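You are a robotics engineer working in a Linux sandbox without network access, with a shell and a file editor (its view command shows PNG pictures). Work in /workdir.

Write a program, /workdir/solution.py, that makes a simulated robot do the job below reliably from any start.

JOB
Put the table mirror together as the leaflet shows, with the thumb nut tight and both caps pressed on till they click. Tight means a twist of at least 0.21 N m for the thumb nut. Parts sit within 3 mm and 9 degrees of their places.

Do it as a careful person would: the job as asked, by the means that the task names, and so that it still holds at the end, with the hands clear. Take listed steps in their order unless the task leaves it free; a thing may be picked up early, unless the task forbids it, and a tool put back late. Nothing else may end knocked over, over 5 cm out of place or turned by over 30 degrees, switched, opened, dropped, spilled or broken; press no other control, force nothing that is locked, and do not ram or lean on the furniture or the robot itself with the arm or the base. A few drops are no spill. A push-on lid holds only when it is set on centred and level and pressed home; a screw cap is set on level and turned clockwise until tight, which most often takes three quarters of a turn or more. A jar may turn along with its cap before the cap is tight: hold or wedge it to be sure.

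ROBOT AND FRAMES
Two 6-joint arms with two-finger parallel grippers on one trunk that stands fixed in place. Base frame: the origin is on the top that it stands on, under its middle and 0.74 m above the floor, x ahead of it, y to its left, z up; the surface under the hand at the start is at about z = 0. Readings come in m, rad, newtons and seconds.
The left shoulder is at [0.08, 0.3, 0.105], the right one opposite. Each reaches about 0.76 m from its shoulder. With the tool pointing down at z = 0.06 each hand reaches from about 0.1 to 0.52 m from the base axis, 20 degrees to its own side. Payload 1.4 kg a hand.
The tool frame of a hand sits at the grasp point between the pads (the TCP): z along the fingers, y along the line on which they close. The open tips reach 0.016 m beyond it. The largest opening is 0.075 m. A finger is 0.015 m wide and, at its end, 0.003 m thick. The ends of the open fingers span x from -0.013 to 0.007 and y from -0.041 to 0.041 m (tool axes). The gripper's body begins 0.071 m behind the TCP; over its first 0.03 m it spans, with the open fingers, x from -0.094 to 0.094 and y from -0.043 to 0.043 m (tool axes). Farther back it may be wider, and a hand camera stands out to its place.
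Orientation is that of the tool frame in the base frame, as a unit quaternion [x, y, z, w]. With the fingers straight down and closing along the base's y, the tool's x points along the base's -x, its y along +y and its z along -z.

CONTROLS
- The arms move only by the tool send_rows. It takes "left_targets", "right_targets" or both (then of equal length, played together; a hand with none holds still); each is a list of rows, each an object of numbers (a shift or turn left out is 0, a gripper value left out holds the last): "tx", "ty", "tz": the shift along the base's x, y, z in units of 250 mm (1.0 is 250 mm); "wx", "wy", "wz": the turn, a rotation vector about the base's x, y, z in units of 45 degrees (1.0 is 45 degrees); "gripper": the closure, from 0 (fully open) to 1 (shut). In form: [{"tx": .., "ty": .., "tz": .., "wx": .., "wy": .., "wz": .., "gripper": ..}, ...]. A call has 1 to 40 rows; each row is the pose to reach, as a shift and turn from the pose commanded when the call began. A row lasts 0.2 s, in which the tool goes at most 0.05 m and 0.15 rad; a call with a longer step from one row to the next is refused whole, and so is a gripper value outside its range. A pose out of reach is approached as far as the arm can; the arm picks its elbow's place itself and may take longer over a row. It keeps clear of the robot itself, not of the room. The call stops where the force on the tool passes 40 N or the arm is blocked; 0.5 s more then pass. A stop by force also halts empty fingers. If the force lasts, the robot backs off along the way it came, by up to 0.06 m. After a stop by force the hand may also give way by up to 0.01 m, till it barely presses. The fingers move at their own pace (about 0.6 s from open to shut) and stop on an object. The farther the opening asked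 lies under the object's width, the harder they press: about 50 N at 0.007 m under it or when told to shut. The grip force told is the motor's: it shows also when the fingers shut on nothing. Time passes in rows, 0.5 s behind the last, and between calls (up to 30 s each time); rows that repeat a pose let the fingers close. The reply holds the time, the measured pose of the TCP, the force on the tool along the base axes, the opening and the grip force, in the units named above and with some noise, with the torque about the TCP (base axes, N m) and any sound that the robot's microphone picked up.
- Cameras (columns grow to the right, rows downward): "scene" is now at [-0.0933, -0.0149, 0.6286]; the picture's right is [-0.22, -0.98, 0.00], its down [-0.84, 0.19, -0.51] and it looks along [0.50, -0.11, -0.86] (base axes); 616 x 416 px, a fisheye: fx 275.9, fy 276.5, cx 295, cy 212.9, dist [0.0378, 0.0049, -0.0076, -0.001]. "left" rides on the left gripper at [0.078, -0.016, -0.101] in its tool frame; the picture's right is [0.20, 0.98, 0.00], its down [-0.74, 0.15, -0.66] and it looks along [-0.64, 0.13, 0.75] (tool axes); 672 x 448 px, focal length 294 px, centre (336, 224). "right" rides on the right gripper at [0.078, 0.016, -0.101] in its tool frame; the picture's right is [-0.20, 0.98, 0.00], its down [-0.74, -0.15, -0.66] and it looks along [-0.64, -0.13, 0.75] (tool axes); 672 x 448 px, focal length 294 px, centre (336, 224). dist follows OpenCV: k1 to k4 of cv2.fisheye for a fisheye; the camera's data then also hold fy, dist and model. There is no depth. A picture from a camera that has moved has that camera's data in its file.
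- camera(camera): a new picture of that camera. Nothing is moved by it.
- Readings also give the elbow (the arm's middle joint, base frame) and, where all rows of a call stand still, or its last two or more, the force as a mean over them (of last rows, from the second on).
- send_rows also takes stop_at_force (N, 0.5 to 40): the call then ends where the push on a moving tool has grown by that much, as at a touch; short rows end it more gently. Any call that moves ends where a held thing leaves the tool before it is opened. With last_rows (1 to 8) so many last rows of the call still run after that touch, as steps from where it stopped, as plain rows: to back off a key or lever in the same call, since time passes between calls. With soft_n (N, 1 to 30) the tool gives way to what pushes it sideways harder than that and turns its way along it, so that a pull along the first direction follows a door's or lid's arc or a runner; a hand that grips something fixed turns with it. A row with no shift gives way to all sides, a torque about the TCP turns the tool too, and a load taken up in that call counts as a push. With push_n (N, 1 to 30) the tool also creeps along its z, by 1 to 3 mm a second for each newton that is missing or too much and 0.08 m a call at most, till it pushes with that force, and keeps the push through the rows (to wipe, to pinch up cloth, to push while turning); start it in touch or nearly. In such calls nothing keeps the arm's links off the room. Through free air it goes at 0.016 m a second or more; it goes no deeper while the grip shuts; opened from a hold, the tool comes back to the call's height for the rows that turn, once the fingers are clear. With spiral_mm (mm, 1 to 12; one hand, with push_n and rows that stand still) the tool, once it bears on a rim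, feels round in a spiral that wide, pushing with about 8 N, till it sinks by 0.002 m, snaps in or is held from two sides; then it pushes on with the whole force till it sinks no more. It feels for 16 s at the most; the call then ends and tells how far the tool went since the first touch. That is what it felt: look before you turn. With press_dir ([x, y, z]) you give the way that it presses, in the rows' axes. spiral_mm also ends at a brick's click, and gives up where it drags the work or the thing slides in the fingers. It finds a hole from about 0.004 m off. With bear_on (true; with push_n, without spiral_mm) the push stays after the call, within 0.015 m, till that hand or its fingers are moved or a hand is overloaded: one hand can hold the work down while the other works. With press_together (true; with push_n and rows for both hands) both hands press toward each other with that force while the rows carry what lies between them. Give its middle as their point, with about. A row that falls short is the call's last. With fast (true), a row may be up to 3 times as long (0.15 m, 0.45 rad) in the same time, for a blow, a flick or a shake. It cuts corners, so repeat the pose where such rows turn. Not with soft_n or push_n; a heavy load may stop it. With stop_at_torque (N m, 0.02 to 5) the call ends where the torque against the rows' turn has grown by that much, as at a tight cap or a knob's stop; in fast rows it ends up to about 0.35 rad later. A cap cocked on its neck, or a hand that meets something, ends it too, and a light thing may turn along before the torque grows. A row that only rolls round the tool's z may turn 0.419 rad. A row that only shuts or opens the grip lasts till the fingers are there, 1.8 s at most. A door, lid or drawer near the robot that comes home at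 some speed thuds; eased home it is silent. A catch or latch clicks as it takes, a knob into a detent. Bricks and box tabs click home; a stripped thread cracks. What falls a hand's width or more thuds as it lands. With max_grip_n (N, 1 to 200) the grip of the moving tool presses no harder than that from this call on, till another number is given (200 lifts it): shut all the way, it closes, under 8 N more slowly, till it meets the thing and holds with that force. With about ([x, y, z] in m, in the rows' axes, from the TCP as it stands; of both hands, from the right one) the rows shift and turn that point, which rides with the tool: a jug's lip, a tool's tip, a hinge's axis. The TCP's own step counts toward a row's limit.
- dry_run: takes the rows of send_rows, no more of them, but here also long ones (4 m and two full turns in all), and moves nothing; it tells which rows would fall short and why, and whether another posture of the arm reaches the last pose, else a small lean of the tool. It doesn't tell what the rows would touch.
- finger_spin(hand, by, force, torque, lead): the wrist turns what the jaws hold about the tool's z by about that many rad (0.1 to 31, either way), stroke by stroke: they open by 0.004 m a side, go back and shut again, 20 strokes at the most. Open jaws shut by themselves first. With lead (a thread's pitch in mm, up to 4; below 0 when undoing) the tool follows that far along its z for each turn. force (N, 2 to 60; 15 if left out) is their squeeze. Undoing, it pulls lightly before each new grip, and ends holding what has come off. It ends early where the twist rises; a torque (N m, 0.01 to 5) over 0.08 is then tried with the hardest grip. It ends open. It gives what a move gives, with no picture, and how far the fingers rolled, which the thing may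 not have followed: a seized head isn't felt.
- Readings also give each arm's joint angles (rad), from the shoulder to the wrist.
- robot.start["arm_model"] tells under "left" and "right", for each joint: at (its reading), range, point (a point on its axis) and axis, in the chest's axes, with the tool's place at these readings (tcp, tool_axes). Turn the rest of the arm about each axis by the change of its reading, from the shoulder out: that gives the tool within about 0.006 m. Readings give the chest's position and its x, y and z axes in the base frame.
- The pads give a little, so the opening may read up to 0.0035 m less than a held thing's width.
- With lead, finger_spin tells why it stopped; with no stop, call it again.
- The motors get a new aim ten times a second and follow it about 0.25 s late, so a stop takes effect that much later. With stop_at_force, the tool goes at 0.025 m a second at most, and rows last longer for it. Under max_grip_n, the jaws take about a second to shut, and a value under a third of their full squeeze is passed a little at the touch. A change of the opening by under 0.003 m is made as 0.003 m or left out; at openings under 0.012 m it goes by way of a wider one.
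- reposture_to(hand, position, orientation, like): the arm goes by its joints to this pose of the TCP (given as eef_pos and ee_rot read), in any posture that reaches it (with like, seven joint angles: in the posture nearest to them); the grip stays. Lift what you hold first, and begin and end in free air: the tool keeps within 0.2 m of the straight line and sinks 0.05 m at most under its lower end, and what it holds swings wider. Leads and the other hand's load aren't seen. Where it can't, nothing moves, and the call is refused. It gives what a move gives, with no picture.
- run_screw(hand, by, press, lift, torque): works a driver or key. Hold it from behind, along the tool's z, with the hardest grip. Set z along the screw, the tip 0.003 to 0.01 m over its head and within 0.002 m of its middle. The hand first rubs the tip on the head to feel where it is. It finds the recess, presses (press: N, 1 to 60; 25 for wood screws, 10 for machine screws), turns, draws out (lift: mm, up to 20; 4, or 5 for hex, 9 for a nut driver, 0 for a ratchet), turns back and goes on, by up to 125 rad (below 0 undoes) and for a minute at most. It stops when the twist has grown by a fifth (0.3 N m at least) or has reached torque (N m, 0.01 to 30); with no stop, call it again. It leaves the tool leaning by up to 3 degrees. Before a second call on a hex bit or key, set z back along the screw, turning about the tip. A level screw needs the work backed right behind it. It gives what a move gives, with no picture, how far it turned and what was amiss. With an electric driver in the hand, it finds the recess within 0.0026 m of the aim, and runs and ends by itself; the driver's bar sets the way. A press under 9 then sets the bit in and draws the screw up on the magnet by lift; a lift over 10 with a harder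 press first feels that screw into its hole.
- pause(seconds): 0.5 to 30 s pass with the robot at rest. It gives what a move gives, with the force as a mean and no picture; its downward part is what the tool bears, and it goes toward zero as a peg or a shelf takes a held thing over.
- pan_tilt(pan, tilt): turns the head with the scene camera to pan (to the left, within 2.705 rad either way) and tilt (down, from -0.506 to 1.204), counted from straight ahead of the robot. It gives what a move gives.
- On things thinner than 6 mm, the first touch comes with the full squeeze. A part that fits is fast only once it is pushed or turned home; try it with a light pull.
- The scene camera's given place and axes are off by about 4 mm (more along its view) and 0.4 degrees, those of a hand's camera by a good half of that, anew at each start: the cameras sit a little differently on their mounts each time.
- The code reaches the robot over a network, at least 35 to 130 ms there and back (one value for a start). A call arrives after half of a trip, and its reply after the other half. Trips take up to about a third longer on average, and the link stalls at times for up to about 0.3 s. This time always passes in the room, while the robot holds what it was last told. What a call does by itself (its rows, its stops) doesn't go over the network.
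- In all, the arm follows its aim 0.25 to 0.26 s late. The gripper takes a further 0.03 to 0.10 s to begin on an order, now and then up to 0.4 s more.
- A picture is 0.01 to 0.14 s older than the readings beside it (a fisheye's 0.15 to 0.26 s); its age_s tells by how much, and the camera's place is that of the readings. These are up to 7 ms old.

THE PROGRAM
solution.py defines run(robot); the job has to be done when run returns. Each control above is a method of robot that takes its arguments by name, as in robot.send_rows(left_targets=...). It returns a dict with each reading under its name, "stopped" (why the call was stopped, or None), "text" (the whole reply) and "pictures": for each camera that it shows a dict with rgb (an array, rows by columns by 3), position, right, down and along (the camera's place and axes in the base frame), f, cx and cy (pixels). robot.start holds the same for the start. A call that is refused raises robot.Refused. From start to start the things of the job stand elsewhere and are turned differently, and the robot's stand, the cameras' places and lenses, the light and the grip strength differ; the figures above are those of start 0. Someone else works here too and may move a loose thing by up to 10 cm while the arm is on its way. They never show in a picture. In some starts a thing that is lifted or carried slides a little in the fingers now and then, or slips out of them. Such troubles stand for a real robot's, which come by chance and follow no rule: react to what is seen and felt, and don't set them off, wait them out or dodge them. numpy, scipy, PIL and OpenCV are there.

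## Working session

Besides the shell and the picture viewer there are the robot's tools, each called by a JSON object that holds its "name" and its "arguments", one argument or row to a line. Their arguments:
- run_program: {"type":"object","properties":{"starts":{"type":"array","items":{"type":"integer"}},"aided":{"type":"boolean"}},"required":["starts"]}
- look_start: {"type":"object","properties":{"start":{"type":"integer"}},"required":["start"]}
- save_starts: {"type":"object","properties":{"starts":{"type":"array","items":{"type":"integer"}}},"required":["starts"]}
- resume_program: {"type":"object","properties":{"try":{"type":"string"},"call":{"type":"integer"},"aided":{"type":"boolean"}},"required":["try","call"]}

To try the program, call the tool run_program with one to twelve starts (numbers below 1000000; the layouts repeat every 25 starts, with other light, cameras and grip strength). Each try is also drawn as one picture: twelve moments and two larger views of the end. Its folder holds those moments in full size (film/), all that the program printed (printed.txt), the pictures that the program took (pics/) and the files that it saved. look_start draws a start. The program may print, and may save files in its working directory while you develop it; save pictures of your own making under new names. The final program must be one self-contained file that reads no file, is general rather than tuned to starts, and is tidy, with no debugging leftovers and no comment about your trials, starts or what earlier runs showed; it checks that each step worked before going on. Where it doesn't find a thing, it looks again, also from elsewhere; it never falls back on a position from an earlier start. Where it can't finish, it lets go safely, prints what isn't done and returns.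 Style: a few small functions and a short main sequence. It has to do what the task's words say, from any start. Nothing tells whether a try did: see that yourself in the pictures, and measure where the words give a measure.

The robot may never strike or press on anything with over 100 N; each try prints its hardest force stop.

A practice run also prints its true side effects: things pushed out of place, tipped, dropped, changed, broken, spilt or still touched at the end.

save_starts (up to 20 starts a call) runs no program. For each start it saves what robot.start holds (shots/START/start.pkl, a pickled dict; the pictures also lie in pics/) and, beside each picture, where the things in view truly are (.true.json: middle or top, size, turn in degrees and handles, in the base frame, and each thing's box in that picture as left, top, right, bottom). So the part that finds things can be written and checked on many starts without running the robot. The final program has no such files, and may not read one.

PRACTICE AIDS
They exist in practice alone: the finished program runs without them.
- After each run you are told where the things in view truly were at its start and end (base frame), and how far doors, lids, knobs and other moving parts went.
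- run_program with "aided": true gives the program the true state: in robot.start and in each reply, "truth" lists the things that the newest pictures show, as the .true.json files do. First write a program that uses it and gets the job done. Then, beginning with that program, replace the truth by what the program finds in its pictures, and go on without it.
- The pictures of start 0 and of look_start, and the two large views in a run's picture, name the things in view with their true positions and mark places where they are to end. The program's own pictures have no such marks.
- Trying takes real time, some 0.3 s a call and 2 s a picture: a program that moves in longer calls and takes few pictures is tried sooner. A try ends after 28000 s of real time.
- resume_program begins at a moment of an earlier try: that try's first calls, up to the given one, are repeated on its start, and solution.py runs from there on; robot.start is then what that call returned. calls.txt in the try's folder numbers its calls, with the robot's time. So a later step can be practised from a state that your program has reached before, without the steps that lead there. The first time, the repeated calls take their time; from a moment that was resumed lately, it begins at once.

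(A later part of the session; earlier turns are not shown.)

```bash
cd /workdir && cat src/i_search.py; export OMP_NUM_THREADS=1; python build.py && (timeout 1500 python mock.py "range(25)" > /tmp/mock1.txt 2>&1 &) 
```

```text
# ---------------------------------------------------------------- searching

# In the order of the search: the least score at which a thing counts as seen on the table.
SCORES = {"leaflet": 0.45, "foot": 0.7, "rack": 0.6, "holder": 0.7, "crossbar": 0.7, "mirror": 0.7, "post 1": 0.8,
          "post 2": 0.8, "column": 0.85, "cap 1": 0.68, "cap 2": 0.68, "nut": 0.8}
TABLE = np.mgrid[0:0.8:0.02, -0.56:0.57:0.02, 0.01:1].reshape(3, -1).T
NEAR = 0.36


def rests(world, name):
    """The ways in which a thing may lie on the table. Only one that has been handled can have fallen over."""
    return [resting(name, *way) for way in RESTS[kind(name)][0]] if name in world.handled else [frame()]


def extent(name, pose):
    return norm(shape_of(name).hull @ pose[:2, :3].T, axis=1).max()


def rate_places(world, view, name, rest, riders):
    """Rated places all over the table at which the picture looks like a thing with what rides on it."""
    shape, back = shape_of(name), inv(view.pose)
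    step = max(4 * MM, 0.8 * shape.grain)
    grid = np.mgrid[0:0.82:step, -0.6:0.6:step, 0:1].reshape(3, -1).T
    seen = carry(back, grid)
    grid = grid[view.inside(view.project(seen)) & (seen[:, 2] > 0.03) & (norm(seen, axis=1) < 2.2 * view.pose[2, 3])
                & ~behind_leaflet(world, grid) & (from_shoulders(world, grid) > 0.1)]
    arc, found = 2 * np.pi / (shape.symmetry if abs(rest[2, 2]) > 0.9 else 2), []
    rate, others = view.rater(name), [(view.rater(other), pose) for other, pose in riders.items()]
    for turn in spin(np.arange(0, arc, 1.5 * step / extent(name, rest) if arc > 0.6 else arc)):
        places = grid[grid @ turn[:3, 1] > 0.2] if name == "leaflet" else grid
        shifts = places @ back[:3, :3].T
        ratings = rate(back @ turn @ rest, shifts)
        live = np.flatnonzero(ratings > 0.1)
        if others:
            ratings[live] += np.mean([other(back @ turn @ pose, shifts[live]) for other, pose in others], 0)
            ratings /= 2
        found += [(ratings[k], frame(places[k]) @ turn, rest) for k in live[np.argsort(-ratings[live])[:60]]]
    return found


def try_pose(view, name, pose, riders):
    """Fits a thing that is thought to rest on the table near a pose."""
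    things, seen, grain = view.things, inv(view.pose) @ pose, shape_of(name).grain
    sigma = grain * np.array([1, 1, 0.01, 0.1, 0.1, min(1 / extent(name, pose), 40)])
    view.things = {**things, **{other: seen @ place for other, place in riders.items()}}
    fit = view.fit(name, seen, covariance(sigma, level(pose)), seen)
    view.things = things
    return fit or Fit(seen, None, 0.4, 0, -np.inf)


def convincing(world, name, fit):
    """Much else is grey like the nut, so most of its edges must show where it is large in a picture."""
    return name != "nut" or fit.count < 50 or fit.share > 0.78 - 0.03 * world.setbacks


def best_guess(world, view, name):
    """The score and pose of what is most like a thing in a picture, by colour, size and edges."""
    riders = world.riders(name)
    found = [place for rest in rests(world, name) for place in rate_places(world, view, name, rest, riders)]
    guesses, remote = [(0, None)], Room.walls(world) & (name not in ("foot", *FIXED))
    while found and len(guesses) < 6:
        rating, place, rest = max(found, key=lambda option: option[0])
        found = [option for option in found if norm((option[1] - place)[:3, 3]) > 3 * shape_of(name).grain]
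        fit = try_pose(view, name, place @ rest, riders)
        doubts = failures(world, name, place) + 2 * (not convincing(world, name, fit)) + remote[Room.cells(place[:3, 3])]
        guesses.append(((rating + fit.share / 2) * 0.7 ** doubts, view.pose @ fit.pose))
    return max(guesses, key=lambda guess: guess[0])


def likeliest_rest(world, view, name):
    """Of the ways in which a thing may lie where it is believed to be, the pose whose edges fit best."""
    ways, pose = rests(world, name), world.belief.pose(name)
    places = pose @ inv(max(ways, key=lambda way: way[2, :3] @ pose[2, :3])) @ spin(np.arange(4) * np.pi / 2)
    fits = [try_pose(view, name, place @ way, {}) for place in places for way in ways]
    return view.pose @ max(fits, key=lambda fit: fit.evidence).pose


def failures(world, name, pose):
    """How often such a thing has already been guessed to be at this place."""
    return sum(other == kind(name) and norm((place - pose)[:3, 3]) < 0.03 for other, place in world.guesses)


def dropped_in(world, view, name):
    """Enters a lost part as sitting in its stand or on its seat, if the picture does not speak against that."""
    homes = [STORED[name]] if name in STORED else []
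    if name in SEATS and world.done.issuperset(STEPS[:STEPS.index(name)]):
        parent = SEATS[name][0]
        homes.append((parent, inv(world.belief.pose(parent)) @ frame(Z * REST.get(kind(name), 0)) @ seat(world, name)))
    for parent, pose in homes:
        if parent in view.things and not failures(world, name, world.belief.pose(parent) @ pose):
            view.things[name] = view.things[parent] @ pose
            if view.presence(name) > 0.5:
                world.mount(name, parent, pose)
                return True
            del view.things[name]
    return False


def enter(world, view, name, pose):
    """Enters a thing as seen on the table at this pose."""
    pose = turned_like(pose, world.belief.pose(name), name) if pose[2, 2] > 0.9 else pose
    world.put(name, pose, spread([30, 30, 0.1], [0.1, 0.1, 15]))
    world.belief.insist(view.camera, name, inv(view.pose) @ pose,
                        spread([4, 4, 99], [99, 99, min(0.25 / extent(name, pose), 15)]), level(pose))


def discover(world, view, name):
    """Enters a missing thing if the picture shows it. It stays in doubt till it has been seen from near."""
    if not (name in world.handled and dropped_in(world, view, name)):
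        score, pose = best_guess(world, view, name)
        if score < SCORES[name] * 0.92 ** world.setbacks:
            return
        enter(world, view, name, pose)
    world.missing.remove(name)
    world.guesses.append((kind(name), world.belief.pose(name)))
    world.arrange(view)
    if shape_of(name).radius > 0.03:
        world.places.append(world.belief.pose(name)[:3, 3])
    if name != "leaflet":
        world.measure(view, name)
        world.unsure.add(name)


def confirmed(world, view, name, found):
    """Whether a look from near bears out a thing that is in doubt."""
    if world.belief.parent[name] is not None:
        return found or view.presence(name) > (ABSENT if name in world.done else 0.7)
    if len(rests(world, name)) > 1:
        enter(world, view, name, likeliest_rest(world, view, name))
        found = world.measure(view, name, True)
    return found and view.presence(name) > ABSENT and convincing(world, name, view.fits[name])


def is_near(view, name):
    return name in view.things and norm(view.things[name][:3, 3]) < NEAR


def inspect(world, view):
    """Checks the known things against a picture. Only a look from near bears out one that is in doubt."""
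    for name, found in world.measure_all(view, [name for name in world.unsure if is_near(view, name)]).items():
        if name not in view.things or found is None:
            continue
        if name in world.unsure and is_near(view, name):
            if confirmed(world, view, name, found):
                world.unsure.remove(name)
                world.places.append(world.belief.pose(name)[:3, 3])
                world.last_seen[name] = world.places[-1]
            else:
                world.lose(name)
        elif not found and world.belief.parent[name] is None and name not in FIXED:
            if name in world.unsure and view.presence(name) < ABSENT / 3:
                world.lose(name)
            elif view.presence(name) < 2 * ABSENT:
                world.unsure.add(name)
        world.arrange(view)
    for name in SCORES:
        if name in world.missing:
            discover(world, view, name)


def clearness(view, points):
    """How well a view would show small things at these points, from 0 to 1."""
    points = carry(inv(view.pose), points)
    shows = view.visible(points) & (abs(view.project(points) - view.centre) < 0.87 * view.centre).all(1)
    return shows * np.interp(norm(points, axis=1), [0.3, NEAR, 0.6], [1, 0.6, 0.1])


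def vantage(world, points, weights, sides=SIDES):
    """The arm and the posture from which its camera sees the most of these weighted points."""
    room, rng, options = Room(world, world.poses()), world.rng, [(0, sides[0], PARK)]
    lowest = 0.2 if world.missing & {"foot", *FIXED} else 0.14
    for side in sides:
        arm = world.arms[side]
        aims = points[rng.choice(len(points), 2000, p=weights / weights.sum())] - arm.pivots[0]
        angles = rng.uniform([-0.4, -0.8, 0.4, -0.5, 1.1, -1.6], [0.4, 1, 2.4, 0.3, 2.04, 1.6], (2000, 6))
        angles[:, 0] += np.arctan2(aims[:, 1], aims[:, 0]) * arm.axes[0, 2]
        angles[:, 3] += np.pi - angles[:, 1] - angles[:, 2]
        angles = angles[abs(arm.tool_at(angles)[:, 2, 3] - lowest - 0.05) < 0.05]
        view = View(side + " camera", world.robot.start["pictures"][side])
        for posture in angles[room.free(arm, angles, 0.03, OPEN, world.load(arm), PARK)][:80]:
            world.arrange(view, posture)
            options.append((clearness(view, points) ** 2 @ weights * (0.3 if arm.held else 1), side, posture))
    _, side, posture = max(options, key=lambda option: option[0])
    return world.arms[side], posture


def worth_seeing(world, unseen):
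    """Points to look at and their weights: round the things in doubt, and where a missing one may be."""
    points = []
    for name in sorted(world.unsure):
        pose = world.belief.pose(name)
        middle = carry(pose, shape_of(name).hull).mean(0)
        points.append(middle + ring(0.7 * extent(name, pose) + 0.012, 0.008, 8))
    weights = [np.full(8, 1 / 8)] * len(points)
    if world.missing:
        for name in world.missing & set(world.last_seen):
            unseen = unseen / (0.15 + norm((TABLE - world.last_seen[name])[:, :2], axis=1)) ** 2
        points, weights = points + [TABLE], weights + [2 * unseen / unseen.sum()]
    return np.vstack(points), np.concatenate(weights)


def search(world):
    """Looks from ever new places till every thing is found and none is in doubt."""
    unseen, cameras = np.interp(from_shoulders(world, TABLE), [0.09, 0.12, 0.5, 0.7], [0, 1, 1, 0.02]), ["scene"]
    if world.missing:
        world.park()
        cameras += SIDES
    for _ in range(12):
        for camera in cameras:
            view = world.view(camera)
            inspect(world, view)
            unseen *= 1 - 0.9 * (view.visible(carry(inv(view.pose), TABLE)) if camera == "scene" else clearness(view, TABLE))
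        if not world.missing and not world.unsure:
            return
        unseen *= (Room(world, world.poses()).above(TABLE, np.array(0.005)) > 0) + 0.02 * ~behind_leaflet(world, TABLE)
        arm, posture = vantage(world, *worth_seeing(world, unseen))
        world.approach(arm, posture, None if arm.held else OPEN)
        cameras = [arm.side] + ["scene"] * bool(world.missing)
    for name in world.unsure - world.done:
        world.lose(name)
    world.unsure.clear()
    if world.missing:
        raise Trouble("not found: " + ", ".join(sorted(world.missing)))


def survey(world):
    """Shows the things to each hand's camera from several sides, which tells the errors of its arm."""
    search(world)
    points = np.array([pose[:3, 3] + Z * 0.03 for pose in world.poses("leaflet").values()])
    for side, arm in world.arms.items():
        weights = np.ones(len(points))
        for _ in range(3):
            world.approach(arm, vantage(world, points, weights, [side])[1], OPEN)
            view = world.view(side)
            world.measure_all(view)
            weights *= 1 - 0.7 * clearness(view, points)


def wake_up(world):
    """Clears the view, and learns how much the joints drag and where the hands' cameras sit."""
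    world.take(world.robot.pan_tilt(pan=0, tilt=1.05))
    for side, arm in world.arms.items():
        world.follow(arm, np.linspace(arm.solve(frame(Z * 0.025) @ world.belief.pose(side)), PARK, 8))
        for sign in (1, -1, 1, -1, 1, 0):
            world.follow(arm, [PARK + 0.025 * sign])
        view = world.view(side)
        view.things = {}
        world.measure(view, "hand " + side)
```

```bash
cd /workdir && cat lg.sh; ls runs 2>/dev/null | tail -15; ls; sleep 5; grep -n "setback\|done:" */033_start259/printed.txt */033_start267/printed.txt 2>/dev/null | cut -c1-160
```

```text
#!/bin/sh
# lg.sh RUN from to : log lines by call number (repeats of "out of reach" folded, at most 90 lines)
awk -v a=$2 -v b=$3 '{ if (match($0,/^\[[0-9]+\]/)) n=substr($0,2,RLENGTH-2)+0; if (n>=a && n<=b && $0 !~ /^setback|CHECKPOINT/) { r=($0 ~ /out of reach, appr/); if (!(r && seen++>2)) print } }' $(ls runs/$1/log.txt 2>/dev/null || echo runs/$1/printed.txt) | sed 's/@ .*assemble>/@ /; s/hand out of reach, approached as far as the arm can//' | cut -c1-${4:-170} | head -${5:-90}
030_start249
031_start246
032_start246
033_start251
033_start254
033_start256
033_start257
033_start258
033_start259
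033_start260
033_start262
033_start264
033_start266
033_start267
033_start271
ba0.pkl
ba0.py
build.py
cal0.pkl
cal0.py
cal1.py
core.py
core_v3.py
dev.py
dump.py
e1.py
ed.py
exp.py
exp1.py
exp2.py
exp3.py
exp4.py
exp5.py
exp6.py
kin.py
layouts.json
layouts.py
lg.sh
lib0.py
masks.pkl
mock.py
mock_drop.py
mock_move.py
mock_prep.py
mockst
movs.py
old
ov.py
ovs.py
pics
rp.py
runs
sheet.py
shots
solution.py
src
src_v1
src_v2
src_v3
src_v4
src_v5
src_v6
st246.pkl
start0
t_c.py
t_cal.py
t_caps.py
t_det.py
t_dry.py
t_dry2.py
t_dry3.py
t_edges.py
t_f.py
t_far.py
t_far2.py
t_fit.py
t_guess.py
t_h.py
t_held.py
t_kp.py
t_noise.py
t_nut.py
t_nuts.py
t_off.py
t_palm.py
t_park.py
t_prof.py
t_route.py
t_seq.py
t_site.py
t_tight.py
t_tour.py
t_v.py
t_x.py
t_y.py
t_z.py
vis0.py
x1.py
x_dry.py
x_search.py
```

```bash
cd /workdir && for r in 033_start259 033_start267; do echo == $r; grep -n "setback\|done:" runs/$r/printed.txt | cut -c1-160; done; ./lg.sh 033_start259 420 470 200 70
```

```text
== 033_start259
== 033_start267
[422] look l pos1 99/93 foo 95/181 cro 95/47 pos2 66/90 cap1 97/47 col 94/31 nut 92/35 | 
[422] released cap 1 post 1 [0.6 0.3 -0.3 0.6 0.5 0.3]
[422] choice left 32 0.8
[424] look l pos1 98/115 foo 99/41 cro 93/71 pos2 92/68 cap1 75/70 hol 75/66 col 99/14 nut 65/89 | 
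[426] look l pos1 95/152 foo 98/52 cro 95/43 pos2 91/68 cap1 97/57 col 99/29 !nut 63/90 p0.2 | 
[426] steered left [0.8 -0.6 -0.2 -0.3 0.2 -0.2] 3 calls
[430] send_rows  heard: snap
done: cap 1
[433] look s foo 98/65 rac 94/166 cro 78/67 !pos2 67/35 p0.9 cap1 95/45 !nut 59/34 p0.1 cap2 99/31 | 
[433] choice right 1 2.8
[437] look r !rac 38/31 p0.8 cap2 89/146 | 
[439] look r rac 91/25 cap2 88/187 | 
[441] look r rac 78/24 cap2 88/170 | 
[443] look r rac 98/25 cap2 83/175 | 
[443] steered right [-1.0 -0.1 -0.1 -0.1 -0.2 -0.2] 5 calls
[443] at cap 2 pitch 22 roll 0 up -0.9
[446] look r rac 84/27 cap2 93/119 | 
[446] in hand cap 2 [1.4 -0.0 0.0 0.1 0.8 -0.2] w21.8
[448] look r pos2 83/135 foo 97/174 cro 99/49 cap2 86/62 col 92/29 nut 76/37 | 
[452] look r pos2 95/139 foo 98/205 cro 99/35 cap2 85/54 !col 60/33 p0.0 nut 72/44 | 
[455] look r pos2 94/143 foo 97/202 cro 99/33 cap2 80/53 !col 61/33 p0.0 nut 90/43 | 
[457] look r pos2 88/146 foo 99/196 cro 99/34 cap2 75/54 col 83/34 nut 76/42 | 
[457] steered cap 2 [-0.2 0.3 1.1 0.2 -0.1 -0.3] 10 calls
[460] lowered cap 2 [0.3 0.7 8.6 1.1 -0.5 0.3]
[461] look r pos2 87/214 foo 97/190 cro 99/33 cap2 88/58 !pos1 58/51 p0.8 !col 66/33 p1.0 nut 78/46 | 
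[464] look r pos2 86/107 foo 89/173 !cro 31/46 p0.7 pos1 89/80 cap2 48>4mm>97/58 cap1 76/30 nut 83/34 | 
[464] released cap 2 post 2 [2.8 0.5 1.0 -1.2 20.4 3.0]
[464] TROUBLE the cap 2 does not sit right @ fit_part
[465] look s foo 99/65 cro 89/69 hol 82/85 cap2 79/39 cap1 88/45 !nut 51/34 p0.1 | 
[465] choice right 6 3.8
[467] look r pos2 88/165 foo 95/176 cro 91/13 pos1 92/72 cap2 95/107 col 95/29 cap1 77/32 nut 73/32 | 
[469] look r pos2 91/221 foo 94/198 !cro 52/47 p0.7 cap2 82/62 pos1 93/85 col 83/35 cap1 75/45 nut 82/46 | 
```

```bash
cd /workdir && ./lg.sh 033_start267 495 600 200 130
```

```text
[495] look l hol 86/95 cap2 89/137 | 
[497] look l hol 70/74 cap2 85/136 | 
[499] look l hol 83/76 cap2 78/134 | 
[499] steered left [-0.0 0.3 0.6 0.0 -0.2 0.2] 3 calls
[499] at cap 2 pitch 45 roll 0 up -0.7
[502] look l hol 72/47 cap2 87/125 | 
[502] in hand cap 2 [-0.3 0.0 -0.7 -0.0 0.3 -0.0] w21.6
[504] look l pos2 93/130 foo 99/57 cro 98/88 cap2 98/67 pos1 81/83 !col 69/27 p1.0 nut 94/46 | 
[507] look l pos2 96/141 foo 99/20 cro 85/90 pos1 68/76 cap2 82/69 nut 72/46 | 
[509] look l pos2 94/129 foo 99/28 cro 97/89 pos1 70/71 cap2 88/75 nut 77/45 | 
[510] steered cap 2 [0.0 0.0 0.3 0.1 -0.1 -0.1] 7 calls
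[513] lowered cap 2 [1.6 0.6 9.3 0.9 -0.4 0.4]
[514] look l pos2 94/137 cro 93/88 cap2 92/63 nut 81/47 | 
[516] look l pos2 96/147 cro 96/91 pos1 84/92 cap2 91/74 nut 74/48 | 
[519] look l pos2 89/141 foo 99/12 cro 98/91 pos1 88/81 cap2 94/81 nut 88/44 | 
[522] steered cap 2 [0.2 1.0 -1.5 0.0 -0.1 -0.0] 7 calls
[525] lowered cap 2 [0.6 0.9 9.2 0.4 -0.2 0.7]
[526] look l pos2 96/132 cro 97/90 cap2 89/67 nut 71/44 | 
[529] look l !pos2 57/137 p1.0 foo 90/117 cro 92/81 pos1 94/84 cap2 65>2mm>95/85 col 99/25 | 
[529] released cap 2 post 2 [1.6 -0.8 3.3 -1.7 20.9 -0.3]
[529] TROUBLE the cap 2 does not sit right @ fit_part
[530] look s foo 87/64 cro 84/68 rac 82/147 !pos1 29/26 p0.9 pos2 99/14 hol 89/93 col 99/17 cap1 91/49 cap2 99/30 !nut 61/26 p0.0 | 
[530] choice left 98 9.4
[532] look l pos2 96/133 foo 99/84 cro 78/35 pos1 99/36 cap2 91/59 col 97/48 cap1 77/22 nut 87/60 | 
[534] look l pos2 94/83 foo 96/78 cro 94/45 pos1 99/41 cap2 96/72 col 93/54 nut 93/68 | 
[534] steered left [0.6 1.1 -0.5 -0.1 0.1 -0.0] 1 calls
[534] at cap 2 pitch 55 roll -5 up -0.6
[537] look l !pos2 11/109 p0.5 !foo 46/64 p0.9 !cro 0/56 p0.2 cap2 79/72 col 93/38 !nut 41/58 p0.3 | 
[537] in hand cap 2 [-1.1 -1.8 0.7 -10.5 -0.1 -13.4] w22.0
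[537] halfway [178.3 140.0 3.0 23.5 -0.0 178.5] [180.0 140.0 0.0 0.0 0.0 180.0]
[539] look l foo 68>4mm>86/63 hol 77/132 cro 94/55 pos2 77/189 cap2 83/123 | 
[541] look l foo 79/61 hol 82/102 pos2 77/260 cro 91/59 cap2 86/124 | 
[541] steered cap 2 [-0.7 0.7 -0.4 0.0 0.2 0.5] 3 calls
[545] lowered cap 2 [1.3 -0.5 0.7 0.3 -0.4 -0.0]
[548] look l foo 84/128 hol 84/110 pos2 92/250 cro 97/124 cap2 88/126 | 
[548] released cap 2 None [-2.6 0.1 0.0 -0.0 -0.0 -1.0]
[548] choice left 5 3.1
[550] look l foo 89/131 hol 88/106 pos2 91/183 cro 81/131 cap2 98/136 | 
[552] look l foo 82/62 hol 88/100 pos2 77/175 cro 87/45 cap2 80/151 | 
[552] steered left [-0.7 -0.3 -0.7 0.1 0.3 -0.0] 1 calls
[552] at cap 2 pitch 38 roll 0 up -0.8
[555] look l foo 90/75 hol 78/110 pos2 80/116 cro 96/60 cap2 87/115 | 
[555] in hand cap 2 [0.4 0.0 0.5 -0.1 0.1 -0.0] w21.6
[557] look l pos2 88/121 foo 99/88 cro 94/89 cap2 74/83 pos1 88/48 col 82/37 nut 88/42 | 
[559] look l pos2 95/104 foo 99/111 cro 96/88 pos1 89/20 cap2 79/78 col 87/46 nut 87/42 | 
[559] steered cap 2 [-0.3 0.6 -0.9 -0.1 -0.2 0.2] 3 calls
[562] lowered cap 2 [-0.2 -0.5 9.0 -1.0 0.7 -0.7]
[563] look l pos2 90/104 foo 99/106 cro 96/86 cap2 92/75 col 79/45 nut 84/40 | 
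[565] look l pos2 92/111 foo 99/103 cro 99/88 cap2 88/77 col 69/45 nut 88/40 | 
[567] look l pos2 96/107 foo 99/109 cro 90/88 cap2 84/79 col 73/44 nut 88/39 | 
[567] steered cap 2 [-0.2 0.1 0.7 0.2 0.2 0.1] 3 calls
[570] lowered cap 2 [-0.9 -2.0 9.6 -1.5 0.6 -0.0]
[571] look l pos2 92/107 foo 99/108 cro 94/86 cap2 81/78 !col 68/45 p0.1 nut 90/38 | 
[573] look l pos2 88/117 foo 99/103 cro 92/88 pos1 91/27 cap2 78/78 !col 61/45 p0.1 nut 88/38 | 
[575] look l pos2 97/99 foo 99/113 cro 99/44 cap2 85/80 col 74/44 nut 92/37 | 
[576] steered cap 2 [0.4 0.1 0.5 0.1 -0.1 0.1] 4 calls
[579] lowered cap 2 [-0.7 -1.9 9.2 -1.3 0.9 -0.0]
[580] look l pos2 87/103 foo 99/105 cro 92/86 cap2 81/82 !col 40/43 p1.0 nut 87/39 | 
[581] TROUBLE the cap 2 does not go into its place @ fit_part>insert
[582] look s foo 88/65 cro 82/68 rac 78/146 pos2 99/17 hol 92/93 cap1 88/46 !nut 53/26 p0.0 | 
[582] halfway [240.0 220.0 0.0 0.0 0.0 30.0] [240.0 220.0 0.0 0.0 0.0 30.0]
[585] look l !hol 67/47 p1.0 cap2 83/117 | 
[587] look l hol 74/56 cap2 87/121 | 
[587] steered cap 2 [-0.8 -0.8 0.7 -0.2 1.0 -0.1] 3 calls
[591] lowered cap 2 [-0.2 0.9 0.1 0.1 -0.5 0.1]
[594] look l hol 82/92 cap2 83/145 | 
[594] released cap 2 None [0.5 -0.9 -0.0 0.0 0.0 0.3]
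[594] choice left 2 3.2
[596] look l hol 72/82 cap2 93/137 | 
[598] look l !hol 44/58 p1.0 cap2 87/157 | 
[600] look l !hol 41/58 p1.0 cap2 85/160 | 
[600] steered left [-0.5 -0.6 0.6 0.1 -0.2 -0.2] 3 calls
[600] at cap 2 pitch 30 roll 0 up -0.9
```

```bash
cd /workdir && cat dev.py; cat rp.py; cat /tmp/mock1.txt
```

```text
import pickle,time,threading,os,sys,gzip
np.set_printoptions(precision=2,suppress=True,linewidth=170)
def truth_objs(truth):
    out={}; posts=[]; cnt={}
    for t in truth:
        n=t['name'].split()[-1]; c=np.array(t['centre'],float); R=Z*t['yaw']*DEG
        if n!='mirror': c[2]=0.008 if n=='post' else 0
        else: c[2]=0.080; out['rack']=frame([c[0],c[1],0],R)
        if n=='post': posts.append(c); Rp=R
        if n in('post','cap'): cnt[n]=cnt.get(n,0)+1; n=f'{n} {cnt[n]}'
        out[n]=frame(c,R)
    if len(posts)==2: out['holder']=frame([*np.mean(posts,0)[:2],0],Rp)
    return out
def overlay(view,names=None,sc=2,extra={}):
    im=cv2.resize(view.rgb.astype(np.uint8),None,fx=sc,fy=sc,interpolation=cv2.INTER_CUBIC)
    for n,T in {**view.things,**extra}.items():
        if n.split()[0] in('palm','finger','stand') or (names and n not in names): continue
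        P,N,rim=view.outline(n,T)[:3]
        for u,r in zip(view.project(carry(T,P)),rim):
            x,y=((u+0.5)*sc-0.5).round().astype(int); cv2.rectangle(im,(x,y),(x+(sc>2),y+(sc>2)),(0,255,0) if r else (255,0,255),-1)
    return im
def from_truth(w,things,noise=None):
    for n,T in truth_objs(things).items():
        if n in STORED: continue
        sy=shape_of(n).symmetry; w.put(n,T,spread([3,3,0.1],[0.1,0.1,{12:10,4:30}.get(sy,3)])); w.missing.discard(n); w.places.append(T[:3,3])
T00=time.time(); W=[]; WALL=collections.Counter(); SAVE=[False]
def watchdog(sec):
    def bye(): print('WATCHDOG',flush=True); os._exit(1)
    t=threading.Timer(sec,bye); t.daemon=True; t.start()
def six(x): return '['+' '.join(f'{v:.1f}' for v in x*np.r_[[1e3]*3,[1/DEG]*3])+']'
import builtins
def print(*a,**k):
    if SAVE[0]:
        with open('log.txt','a') as o: builtins.print(*a,file=o)
    t=' '.join(map(str,a))
    if not SAVE[0] or re.match(r'not done|the mirror is|WATCH|.\d+. (end|TROUBLE|REFUSED)',t): builtins.print(re.sub(r'@.*|{.*','',t)[:90] if SAVE[0] else t,flush=True)
def say(*a): print(f'[{Proxy.n}]',*[six(x) if isinstance(x,np.ndarray) and x.shape==(6,) else x for x in a],flush=True)
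def log(*a):
    if W: flush(W[0])
    say(*a)
class Proxy:
    n=0; pics=0; truth=None
    def __init__(s,robot): s.r=robot; s.start=robot.start; s.Refused=robot.Refused
    def __getattr__(s,k):
        f=getattr(s.r,k)
        def g(**kw):
            t0=time.time(); Proxy.n+=1
            try: o=f(**kw)
            except s.Refused as e: log('REFUSED',str(e)[:300]); raise
            WALL[k]+=time.time()-t0; WALL['n '+k]+=1
            if k=='camera': Proxy.truth=o.get('truth'); Proxy.pics+=1
            else: s.last=o
            t=o.get('text','')
            if k not in('camera','dry_run'):
                extra=[l for l in t.split('\n') if l and not re.match(r'(t|left_.*|right_.*|chest.*|head.*|truth.*):',l) and 'joints allow' not in l and 'stops so far' not in l]
                if o.get('stopped') or extra: log(k,'STOP' if o.get('stopped') else '',' | '.join(extra)[:400])
            return o
        return g
def state(w):
    b=w.belief
    return dict(n=Proxy.n,b=(b.value,b.parent,b.rows,b.cov),w={k:v for k,v in w.__dict__.items() if k not in('robot','belief','arms','last_view','extra','grip')},arms={s:{k:v for k,v in a.__dict__.items() if k!='belief'} for s,a in w.arms.items()})
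def checkpoint(w,label,**extra):
    if SAVE[0]: pickle.dump({**state(w),**extra},gzip.open(f'ck_{Proxy.n:03d}.pkl','wb',1)); log('CHECKPOINT',label,f'{time.time()-T00:.0f}s')
def rebuild(d,robot=None):
    w=World.__new__(World); w.__dict__.update(d['w']); w.robot=robot; b=w.belief=Belief(); b.value,b.parent,b.rows,b.cov=d['b']; w.arms={}
    for s,v in d['arms'].items(): a=Arm.__new__(Arm); a.__dict__.update(v); a.belief=b; w.arms[s]=b.arms[s]=a; a.__dict__.setdefault('snags',[]); a.__dict__.setdefault('refuge',a.q)
    w.__dict__.setdefault('guesses',[]); w.__dict__.setdefault('last_seen',{})
    w.extra=d; return w
def restore(robot,path):
    d=pickle.load(gzip.open(path)); w=rebuild(d,robot); Proxy.n=d['n']
    if robot:
        q=[a.q for a in w.arms.values()]
        if 'left_eef_pos' in robot.start: w.take(robot.start)
        log('restored',[((a.q-x)*1e3).round().tolist() for a,x in zip(w.arms.values(),q)])
    return w
def wrap(owner,name):
    def deco(f):
        old=owner[name] if isinstance(owner,dict) else getattr(owner,name)
        g=lambda *a,**k:f(old,*a,**k)
        owner.__setitem__(name,g) if isinstance(owner,dict) else setattr(owner,name,g)
    return deco
G=globals(); FITS=[]
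def short(n): return n[:3]+(n[-1] if ' ' in n else '')
@wrap(World,'seek')
def _(f,w,view,name,near):
    r=f(w,view,name,near)
    if r is not near: view.near=f'{near.share*99:.0f}>{norm((r.pose-near.pose)[:3,3])*1e3:.0f}mm>'
    return r
@wrap(World,'measure')
def _(f,w,view,name,*a):
    view.near=None; r=f(w,view,name,*a); fit=view.fits[name]
    if r is not None: view.notes=getattr(view,'notes',[])+[f"{'' if r else '!'}{short(name)} {view.near or ''}{fit.share*99:.0f}/{fit.count:.0f}"+('' if r or name not in view.things else f' p{view.presence(name):.1f}')]
    return r
def truth_error(w,name,truth):
    if name not in w.poses() or name in FIXED: return ''
    P=w.belief.pose(name); pts=shape_of(name).points; c=carry(P,(pts.min(0)+pts.max(0))[None]/2)[0]
    ts=[t for t in truth if t['name'].split()[-1]==kind(name)]
    if not ts: return ''
    t=min(ts,key=lambda t:norm(t['centre']-c)); e=(c-t['centre'])*1e3; arc=360/shape_of(name).symmetry
    dy=(np.degrees(np.arctan2(P[1,0],P[0,0]))-t['yaw']+arc/2)%arc-arc/2
    return f"{short(name)}({e[0]:.0f},{e[1]:.0f},{e[2]:.0f} y{dy:.0f} t{np.degrees(np.arccos(min(P[2,2],1))):.0f}/{t['tilt']})"
def flush(w):
    v=w.__dict__.pop('last_view',None)
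    if v is not None:
        e=' '.join(filter(None,[truth_error(w,n,v.truth) for n in getattr(v,'needed',[])])) if v.truth else ''
        print(f'[{v.n}] look',v.camera[0],' '.join(getattr(v,'notes',[])),'|',e,flush=True)
@wrap(World,'view')
def _(f,w,*a):
    flush(w); v=w.last_view=f(w,*a); v.n=Proxy.n; v.truth=Proxy.truth; W[:]=[w]
    if SAVE[0]:
        with open('looks.pkl','ab') as o: pickle.dump({**state(w),'camera':a[0],'pic':Proxy.pics,'truth':Proxy.truth},o)
    return v
@wrap(World,'look')
def _(f,w,arm,*needed):
    try: return f(w,arm,*needed)
    finally:
        if hasattr(w,'last_view'): w.last_view.needed=list(dict.fromkeys(needed)); flush(w)
@wrap(G,'best_guess')
def _(f,w,view,name):
    s,T=f(w,view,name)
    if s>0.4: say('guess',view.camera[0],name,round(s,2),'' if T is None else f'{T[:2,3]} up{T[2,2]:.0f}')
    return s,T
@wrap(G,'search')
def _(f,w):
    checkpoint(w,next((s for s in STEPS if s not in w.done),'')); return f(w)
@wrap(G,'steer')
def _(f,w,arm,mover,goal,*a):
    n=Proxy.n; f(w,arm,mover,goal,*a); log('steered',mover,w.offset(mover,goal()),Proxy.n-n,'calls')
@wrap(G,'lower')
def _(f,w,arm,goal,way,lag):
    f(w,arm,goal,way,lag); log('lowered',arm.held,w.offset(arm.held,goal))
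@wrap(G,'choices')
def _(f,w,name,costs):
    for arm,k in f(w,name,costs): log('choice',arm.side,k,f'{costs[SIDES.index(arm.side),k]:.1f}'); yield arm,k
@wrap(G,'seize')
def _(f,w,arm,name):
    g=w.grip
    def grip(a,o):
        g(a,o)
        if o==0 and not -4<a.opening/MM-WIDTH[w.handle(name)]<5: log('shut at',a.opening*1e3)
    w.grip=grip
    try: f(w,arm,name)
    finally: del w.grip
@wrap(World,'back_off')
def _(f,w,arm):
    log('NO ROUTE, rising'); return f(w,arm)
@wrap(G,'reach_for')
def _(f,w,arm,name,holds):
    w.hold=h=f(w,arm,name,holds); log('at',name,f'pitch {np.degrees(np.arcsin(-h[2,0])):.0f} roll {np.degrees(np.arcsin(h[2,1])):.0f} up {h[2,2]:.1f}'); return h
@wrap(G,'pick')
def _(f,w,name,costs):
    arm=f(w,name,costs); log('in hand',name,unframe(w.belief.value[name]@w.hold),f'w{arm.opening*1e3:.1f}'); return arm
@wrap(G,'release')
def _(f,w,arm,parent,pose):
    name=arm.held; f(w,arm,parent,pose); log('released',name,parent,w.offset(name,pose))
@wrap(G,'choose_site')
def _(f,w,steps):
    t=time.process_time(); s=f(w,steps); log('site','none' if s is None else 'stay' if np.allclose(s,w.belief.pose('foot')) else unframe(s),len(steps),f'{time.process_time()-t:.0f}s',' '.join(EFF[:1]+sorted(EFF,key=float)[:1])); EFF.clear(); return s
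EFF=[]
@wrap(G,'site_effort')
def _(f,*a):
    c=f(*a); EFF.append(f'{c:.1f}'); return c
@wrap(G,'halfway')
def _(f,w,*a):
    s=f(w,*a); log('halfway',unframe(s[0]),unframe(s[1])); return s
@wrap(G,'let_go_of_nut')
def _(f,w,arm,start):
    y=f(w,arm,start); log('stroke',f'{(y-start)/DEG:.0f}',f"z{w.offset('nut',seat(w,'nut'))[2]*1e3:.1f}",'M',*MOM); MOM.clear(); return y
MOM=[]
@wrap(G,'swivel')
def _(f,w,arm,start,end,*a,**k):
    r=f(w,arm,start,end,*a,**k)
    if end<start: MOM.append(r[arm.side+'_moment'][2])
    return r
@wrap(Trouble,'__init__')
def _(f,s,*a):
    import traceback; f(s,*a); log('TROUBLE',*a,'@','>'.join(x.name for x in traceback.extract_stack() if x.name not in('_','<lambda>','<module>'))[-90:])
@wrap(G,'run')
def _(f,robot):
    watchdog(2400); SAVE[0]=True; f(Proxy(robot)); log('end',f'{time.time()-T00:.0f}s cpu {time.process_time():.0f}',{k:round(v) for k,v in WALL.items()})
"""replay helpers: load(run) -> dict n->state ; world_at(run,n) -> (w, view, pic)"""
import sys,json,glob,time
exec(open('/workdir/core.py').read()+open('/workdir/dev.py').read())
from PIL import Image
import functools
@functools.lru_cache(4)
def looks(run):
    out={}
    with open(f'/workdir/runs/{run}/looks.pkl','rb') as f:
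        while True:
            try: p=f.tell(); d=pickle.load(f); out[d['n']]=p
            except EOFError: return out
def state_at(run,n):
    with open(f'/workdir/runs/{run}/looks.pkl','rb') as f: f.seek(looks(run)[n]); return pickle.load(f)
def picture(run,k):
    fs=[f for f in sorted(glob.glob(f'/workdir/runs/{run}/pics/*.png')) if not f.split('/')[-1].startswith('000_')]
    return pic_file(fs[k-1])
def pic_file(f):
    j=json.load(open(f[:-4]+'.json')); j['rgb']=np.array(Image.open(f).convert('RGB')); j['file']=f; return j
def fake_robot(run):
    class R:
        start={'pictures':{c:pic_file(f'/workdir/runs/{run}/pics/000_{c}.png') for c in('left','right','scene')}}
        class Refused(Exception): pass
    return R
def world_at(run,n):
    d=state_at(run,n); w=rebuild(d,fake_robot(run)); pic=picture(run,d['pic']); Proxy.n=n; Proxy.truth=d['truth']
    return w,w.view(d['camera'],pic)
def crop(view,name,sc=5,half=45,names=None,extra={}):
    u=view.project(view.things[name][None,:3,3])[0].round().astype(int); im=overlay(view,names,sc,extra); raw=overlay(view,['x'],sc)
    def c(i): i=np.pad(i,((half*sc,)*2,(half*sc,)*2,(0,0))); x,y=np.clip(u,0,np.array(view.rgb.shape[1::-1])-1); return i[y*sc:(y+2*half)*sc,x*sc:(x+2*half)*sc]
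    return np.vstack([c(raw),c(im)])
def show(ims,f='/tmp/a.png'): Image.fromarray(np.hstack(ims) if isinstance(ims,list) else ims).save(f)
def why(w,arm,angles,opening,margin=0.002,load=None):
    """which tests of Room.free fail"""
    out=[]; angles=angles[None]
    for n,p in {**w.poses(arm.held),'walls':None}.items():
        room=Room(w,{} if p is None else {n:p})
        if p is not None: room.maps[room.maps==1000]=0
        pts=carry(arm.tool_at(angles),np.vstack([(FINGER_POINTS + Y * width / 2) * [1, sign, 1] for width in np.ravel(opening) for sign in (-1, 1)]))
        m,r=arm.balls(angles); a=(room.above(pts,np.array([[margin]]))-margin+2*MM)[0]
        if a.min()<0: out.append(f'{n}: finger {a.min()*1e3:.0f} {(a<0).sum()}')
        for wide, deep in ((0.6, 1), (0.85, 0.8), (1, 0.53)):
            a=(room.above(m[:,4:],wide*(r[4:]+margin))-deep*(r[4:]+margin))[0]
            if a.min()<0: out.append(f'{n}: balls {np.flatnonzero(a<0)+4} {a.min()*1e3:.0f}')
    m,r=arm.balls(angles); own=(norm(m[:,16:,None]-m[:,None,:6],axis=-1).min(2)-r[0]-r[16:])[0]
    return out,f'own {own.min()*1e3:.0f}',f'lee {arm.room_to_move(angles)[0]:.3f}'
0 31s 391 MB 9 210 [ 240 -120 -105] 22.3 21.1|foo0|stay 19.6 19.6|col15|cro12|nut0|nut0|[140 -20 -90] 15.2 15.2|foo0|pos115|pos215|stay 10.7 10.7|mir35|cap130|out|cap215|halfway|cap222|out
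```

```bash
cd /workdir && for d in runs/029_* runs/030_* runs/033_*; do echo "== $d"; grep -h "at cap\|steered cap\|lowered cap\|released cap" $d/log.txt | awk '/at cap/{p=$6; next} /steered/{next} /lowered/{l=$0; print "   p" p, $0; next} /released.*post/{print "        ", $0}' | cut -c1-100 | grep -v "lowered cap . \[[-0-9.]* [-0-9.]* [-0-9.]* [-0-9.]* [-0-9.]* [-0-9.]*\]xx"; done | head -230
```

```text
== runs/029_start200
== runs/029_start202
== runs/029_start205
== runs/029_start210
== runs/029_start211
== runs/029_start213
== runs/029_start215
== runs/029_start216
== runs/029_start217
== runs/029_start218
== runs/029_start219
== runs/029_start220
== runs/030_start225
   p30 [352] lowered cap 1 [-0.9 0.3 2.4 -0.7 -1.1 0.0]
         [355] released cap 1 post 1 [0.7 0.6 0.8 -0.4 0.5 0.8]
   p15 [386] lowered cap 2 [3.1 -0.3 -0.1 -0.5 -0.1 0.3]
   p38 [413] lowered cap 2 [1.4 -0.6 1.3 -0.5 -0.8 -0.1]
         [416] released cap 2 post 2 [0.6 -0.3 0.4 1.0 -0.0 0.4]
== runs/030_start226
   p30 [408] lowered cap 1 [-0.4 1.2 2.0 1.2 -0.2 0.1]
         [411] released cap 1 post 1 [-0.0 1.1 1.0 0.6 0.3 2.4]
   p30 [568] lowered cap 2 [-0.4 -1.0 1.9 -0.1 0.2 -0.4]
== runs/030_start228
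   p38 [360] lowered cap 1 [1.1 -0.9 1.7 -0.9 -1.2 0.8]
         [363] released cap 1 post 1 [0.1 -0.3 0.0 0.5 0.1 -0.7]
   p45 [401] lowered cap 2 [0.7 -1.2 1.6 -0.6 0.5 0.9]
         [404] released cap 2 post 2 [-1.7 -0.8 0.6 -0.3 -0.3 0.4]
== runs/030_start235
   p22 [402] lowered cap 1 [-0.5 -0.7 1.9 -0.8 0.7 -0.1]
         [405] released cap 1 post 1 [1.0 -0.4 -0.4 -0.4 0.5 0.0]
   p45 [435] lowered cap 2 [-0.7 -3.1 0.6 -0.1 -0.0 -0.0]
   p-32 [454] lowered cap 2 [-0.4 -0.8 3.3 -0.9 0.3 -0.2]
         [457] released cap 2 post 2 [0.6 -0.2 0.2 -0.7 -1.0 -0.5]
== runs/030_start238
   p22 [375] lowered cap 1 [-0.9 2.4 2.4 0.4 -0.9 0.0]
         [378] released cap 1 post 1 [0.4 -0.1 0.4 -0.4 -0.0 0.5]
   p15 [409] lowered cap 2 [0.1 2.4 -0.8 0.5 0.5 -0.5]
   p30 [431] lowered cap 2 [2.5 0.5 -0.0 0.3 0.0 -1.0]
   p30 [454] lowered cap 2 [-0.1 -0.2 9.2 -0.7 0.8 -0.0]
   p30 [463] lowered cap 2 [-0.5 0.5 2.3 -0.8 -0.1 0.1]
         [466] released cap 2 post 2 [-0.1 -0.3 0.8 -0.5 0.2 -0.3]
== runs/030_start241
== runs/030_start242
   p30 [384] lowered cap 1 [2.0 0.8 1.8 -0.6 -0.9 0.7]
         [387] released cap 1 post 1 [0.7 0.7 0.6 0.3 0.5 2.8]
   p15 [418] lowered cap 2 [1.1 0.6 -0.3 -0.1 0.0 0.1]
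   p22 [438] lowered cap 2 [-0.4 0.1 1.4 -0.1 0.6 -0.0]
         [441] released cap 2 post 2 [0.3 -0.9 0.1 -0.7 0.3 -3.4]
== runs/030_start243
   p30 [366] lowered cap 1 [0.0 1.0 1.3 0.8 -0.6 -0.0]
         [369] released cap 1 post 1 [0.1 0.1 0.1 0.2 1.0 0.6]
   p30 [403] lowered cap 2 [-0.5 0.0 2.4 0.7 -0.1 -0.2]
         [406] released cap 2 post 2 [0.7 0.8 0.2 0.6 0.2 -0.5]
== runs/030_start246
== runs/030_start247
   p30 [343] lowered cap 1 [0.4 0.3 2.4 -0.6 -1.4 0.0]
         [346] released cap 1 post 1 [1.9 0.6 0.5 0.0 1.3 0.7]
   p38 [381] lowered cap 2 [-0.8 -1.8 2.4 -1.1 -0.3 -0.4]
         [384] released cap 2 post 2 [0.3 -1.1 0.3 -0.3 0.6 -1.8]
== runs/030_start248
   p30 [359] lowered cap 1 [2.7 -2.1 9.6 -1.4 -1.5 0.3]
   p30 [368] lowered cap 1 [0.4 1.4 2.1 -0.8 -0.7 0.3]
         [371] released cap 1 post 1 [0.8 0.9 0.3 -1.4 0.4 -0.9]
   p30 [399] lowered cap 2 [-0.3 -0.2 2.1 -1.0 0.3 -0.0]
         [402] released cap 2 post 2 [1.3 -0.8 -0.4 0.6 -0.0 0.9]
== runs/030_start249
   p22 [361] lowered cap 1 [0.5 -0.0 3.3 0.4 -1.0 0.1]
         [364] released cap 1 post 1 [0.5 0.3 0.4 0.3 0.3 0.7]
   p22 [396] lowered cap 2 [0.1 0.1 1.9 0.7 -0.9 -0.9]
         [399] released cap 2 post 2 [0.2 -0.1 0.2 -0.5 0.2 -1.8]
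== runs/033_start251
   p-35 [414] lowered cap 1 [-2.3 0.9 1.6 0.3 0.9 0.4]
   p22 [438] lowered cap 1 [-0.9 0.2 1.5 0.1 0.9 0.4]
         [441] released cap 1 post 1 [1.2 -0.1 -0.0 0.4 0.6 -0.1]
   p30 [475] lowered cap 2 [0.4 2.6 7.5 1.2 -1.1 0.5]
         [479] released cap 2 post 2 [-0.5 0.0 -0.2 0.5 -0.4 0.2]
== runs/033_start254
   p22 [370] lowered cap 1 [1.5 0.4 1.9 1.2 -0.6 0.2]
         [373] released cap 1 post 1 [0.8 -0.5 0.1 -0.2 0.2 0.1]
   p22 [409] lowered cap 2 [-0.1 0.1 1.7 0.3 -0.5 0.2]
         [412] released cap 2 post 2 [0.7 0.2 0.2 -0.5 0.3 -1.2]
== runs/033_start256
   p38 [401] lowered cap 1 [0.4 0.3 8.7 1.6 -0.1 0.1]
         [405] released cap 1 post 1 [2.0 -1.4 2.4 0.9 21.2 2.3]
   p38 [428] lowered cap 1 [-0.0 -0.2 2.7 0.8 -0.2 -0.6]
   p22 [449] lowered cap 1 [-1.7 -0.6 1.3 0.4 0.8 0.6]
         [452] released cap 1 post 1 [0.1 0.8 -0.6 0.5 -0.3 0.6]
   p30 [481] lowered cap 2 [1.1 1.1 1.8 0.7 -1.2 -0.3]
         [484] released cap 2 post 2 [1.2 0.2 0.4 0.4 1.2 0.9]
== runs/033_start257
   p30 [358] lowered cap 1 [2.3 0.2 0.5 0.3 0.3 -0.3]
   p22 [378] lowered cap 1 [0.0 -1.0 9.2 0.3 -0.9 -0.2]
   p22 [387] lowered cap 1 [-0.8 0.4 2.1 0.5 -0.5 0.1]
         [390] released cap 1 post 1 [0.8 0.2 -0.0 -1.3 1.1 0.1]
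   p-20 [418] lowered cap 2 [1.0 0.0 1.2 0.1 0.2 0.5]
   p45 [444] lowered cap 2 [3.8 0.3 6.5 1.3 -1.2 0.2]
         [448] released cap 2 post 2 [-2.1 -0.8 0.8 0.1 -0.4 -0.6]
== runs/033_start258
   p30 [363] lowered cap 1 [1.6 -1.1 2.5 -0.9 -1.2 0.1]
         [366] released cap 1 post 1 [1.2 -1.1 0.2 0.1 0.3 0.0]
   p30 [405] lowered cap 2 [-0.1 -0.9 1.6 -0.3 -0.6 -0.1]
         [408] released cap 2 post 2 [-0.7 -0.2 0.8 0.2 0.5 -0.1]
== runs/033_start259
   p15 [389] lowered cap 1 [-0.5 1.0 0.5 -0.3 0.2 -0.4]
   p22 [419] lowered cap 1 [-0.8 -0.2 0.9 -0.6 0.2 -0.3]
         [422] released cap 1 post 1 [0.6 0.3 -0.3 0.6 0.5 0.3]
   p22 [460] lowered cap 2 [0.3 0.7 8.6 1.1 -0.5 0.3]
         [464] released cap 2 post 2 [2.8 0.5 1.0 -1.2 20.4 3.0]
   p45 [483] lowered cap 2 [1.3 1.3 -1.0 0.6 -0.2 -0.2]
   p22 [509] lowered cap 2 [-0.5 1.1 10.0 1.1 -0.9 0.1]
   p22 [521] lowered cap 2 [2.0 0.8 9.1 1.3 -0.7 -0.4]
   p22 [533] lowered cap 2 [-2.0 1.1 2.1 1.1 -0.3 0.7]
         [536] released cap 2 post 2 [0.9 -0.6 -0.5 -0.7 0.8 -0.1]
== runs/033_start260
   p22 [391] lowered cap 1 [0.5 -0.8 9.1 -1.9 -0.3 -0.3]
         [395] released cap 1 post 1 [0.8 -0.5 0.1 0.6 0.7 0.1]
   p38 [424] lowered cap 2 [0.5 1.5 0.8 0.8 -0.2 -0.4]
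   p45 [448] lowered cap 2 [-0.5 0.1 5.0 -1.5 0.1 -0.1]
         [452] released cap 2 post 2 [-0.0 -0.5 -0.3 -0.5 1.8 2.2]
== runs/033_start262
   p30 [449] lowered cap 1 [0.2 -0.0 2.2 0.8 -1.1 -0.1]
         [452] released cap 1 post 1 [1.3 -0.3 -0.2 0.7 0.4 1.4]
   p22 [485] lowered cap 2 [1.0 -2.8 9.4 -1.7 -0.3 0.5]
   p22 [493] lowered cap 2 [0.2 -1.9 10.0 -1.0 -0.2 0.1]
   p22 [503] lowered cap 2 [0.6 0.2 2.8 -1.0 -0.1 -0.0]
         [506] released cap 2 post 2 [0.5 0.2 0.3 0.0 0.1 -0.6]
== runs/033_start264
   p30 [358] lowered cap 1 [1.1 -1.0 3.0 -1.0 -1.7 0.2]
         [361] released cap 1 post 1 [0.2 0.6 0.8 1.1 0.5 2.6]
   p45 [434] lowered cap 2 [0.6 0.3 -0.6 -0.1 -0.3 -0.0]
   p22 [457] lowered cap 2 [0.4 -0.3 2.9 -1.2 -0.5 -0.0]
         [460] released cap 2 post 2 [0.3 -0.5 0.1 -0.4 -0.0 -1.7]
== runs/033_start266
   p30 [381] lowered cap 1 [0.4 -1.2 1.5 -0.2 -0.2 -0.0]
         [384] released cap 1 post 1 [0.7 -0.1 0.4 1.0 0.7 2.1]
   p30 [419] lowered cap 2 [0.0 0.5 1.1 0.5 -0.3 -0.5]
         [422] released cap 2 post 2 [-1.0 -0.3 0.8 -0.8 0.4 -0.7]
== runs/033_start267
   p30 [396] lowered cap 1 [0.5 -0.5 2.6 0.3 -1.3 0.3]
         [399] released cap 1 post 1 [0.6 -0.0 0.3 -0.2 0.4 -0.0]
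   p15 [429] lowered cap 2 [-0.0 -0.1 0.7 -0.1 -0.1 -0.2]
   p45 [449] lowered cap 2 [-1.8 1.2 0.5 0.6 0.4 0.5]
   p-32 [469] lowered cap 2 [0.6 -0.0 1.4 0.3 -0.0 -0.0]
   p15 [490] lowered cap 2 [-0.6 -0.3 0.2 0.1 -0.1 0.3]
   p45 [513] lowered cap 2 [1.6 0.6 9.3 0.9 -0.4 0.4]
   p45 [525] lowered cap 2 [0.6 0.9 9.2 0.4 -0.2 0.7]
         [529] released cap 2 post 2 [1.6 -0.8 3.3 -1.7 20.9 -0.3]
   p55 [545] lowered cap 2 [1.3 -0.5 0.7 0.3 -0.4 -0.0]
   p38 [562] lowered cap 2 [-0.2 -0.5 9.0 -1.0 0.7 -0.7]
   p38 [570] lowered cap 2 [-0.9 -2.0 9.6 -1.5 0.6 -0.0]
   p38 [579] lowered cap 2 [-0.7 -1.9 9.2 -1.3 0.9 -0.0]
   p38 [591] lowered cap 2 [-0.2 0.9 0.1 0.1 -0.5 0.1]
   p30 [611] lowered cap 2 [-0.1 1.2 2.8 1.3 0.1 0.4]
         [614] released cap 2 post 2 [0.5 -0.0 0.2 -0.6 0.2 -0.3]
== runs/033_start271grep: runs/029_start200/log.txt: No such file or directory
grep: runs/029_start202/log.txt: No such file or directory
grep: runs/029_start205/log.txt: No such file or directory
grep: runs/029_start210/log.txt: No such file or directory
grep: runs/029_start211/log.txt: No such file or directory
grep: runs/029_start213/log.txt: No such file or directory
grep: runs/029_start215/log.txt: No such file or directory
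grep: runs/029_start216/log.txt: No such file or directory
grep: runs/029_start217/log.txt: No such file or directory
grep: runs/029_start218/log.txt: No such file or directory
grep: runs/029_start219/log.txt: No such file or directory
grep: runs/029_start220/log.txt: No such file or directory
```

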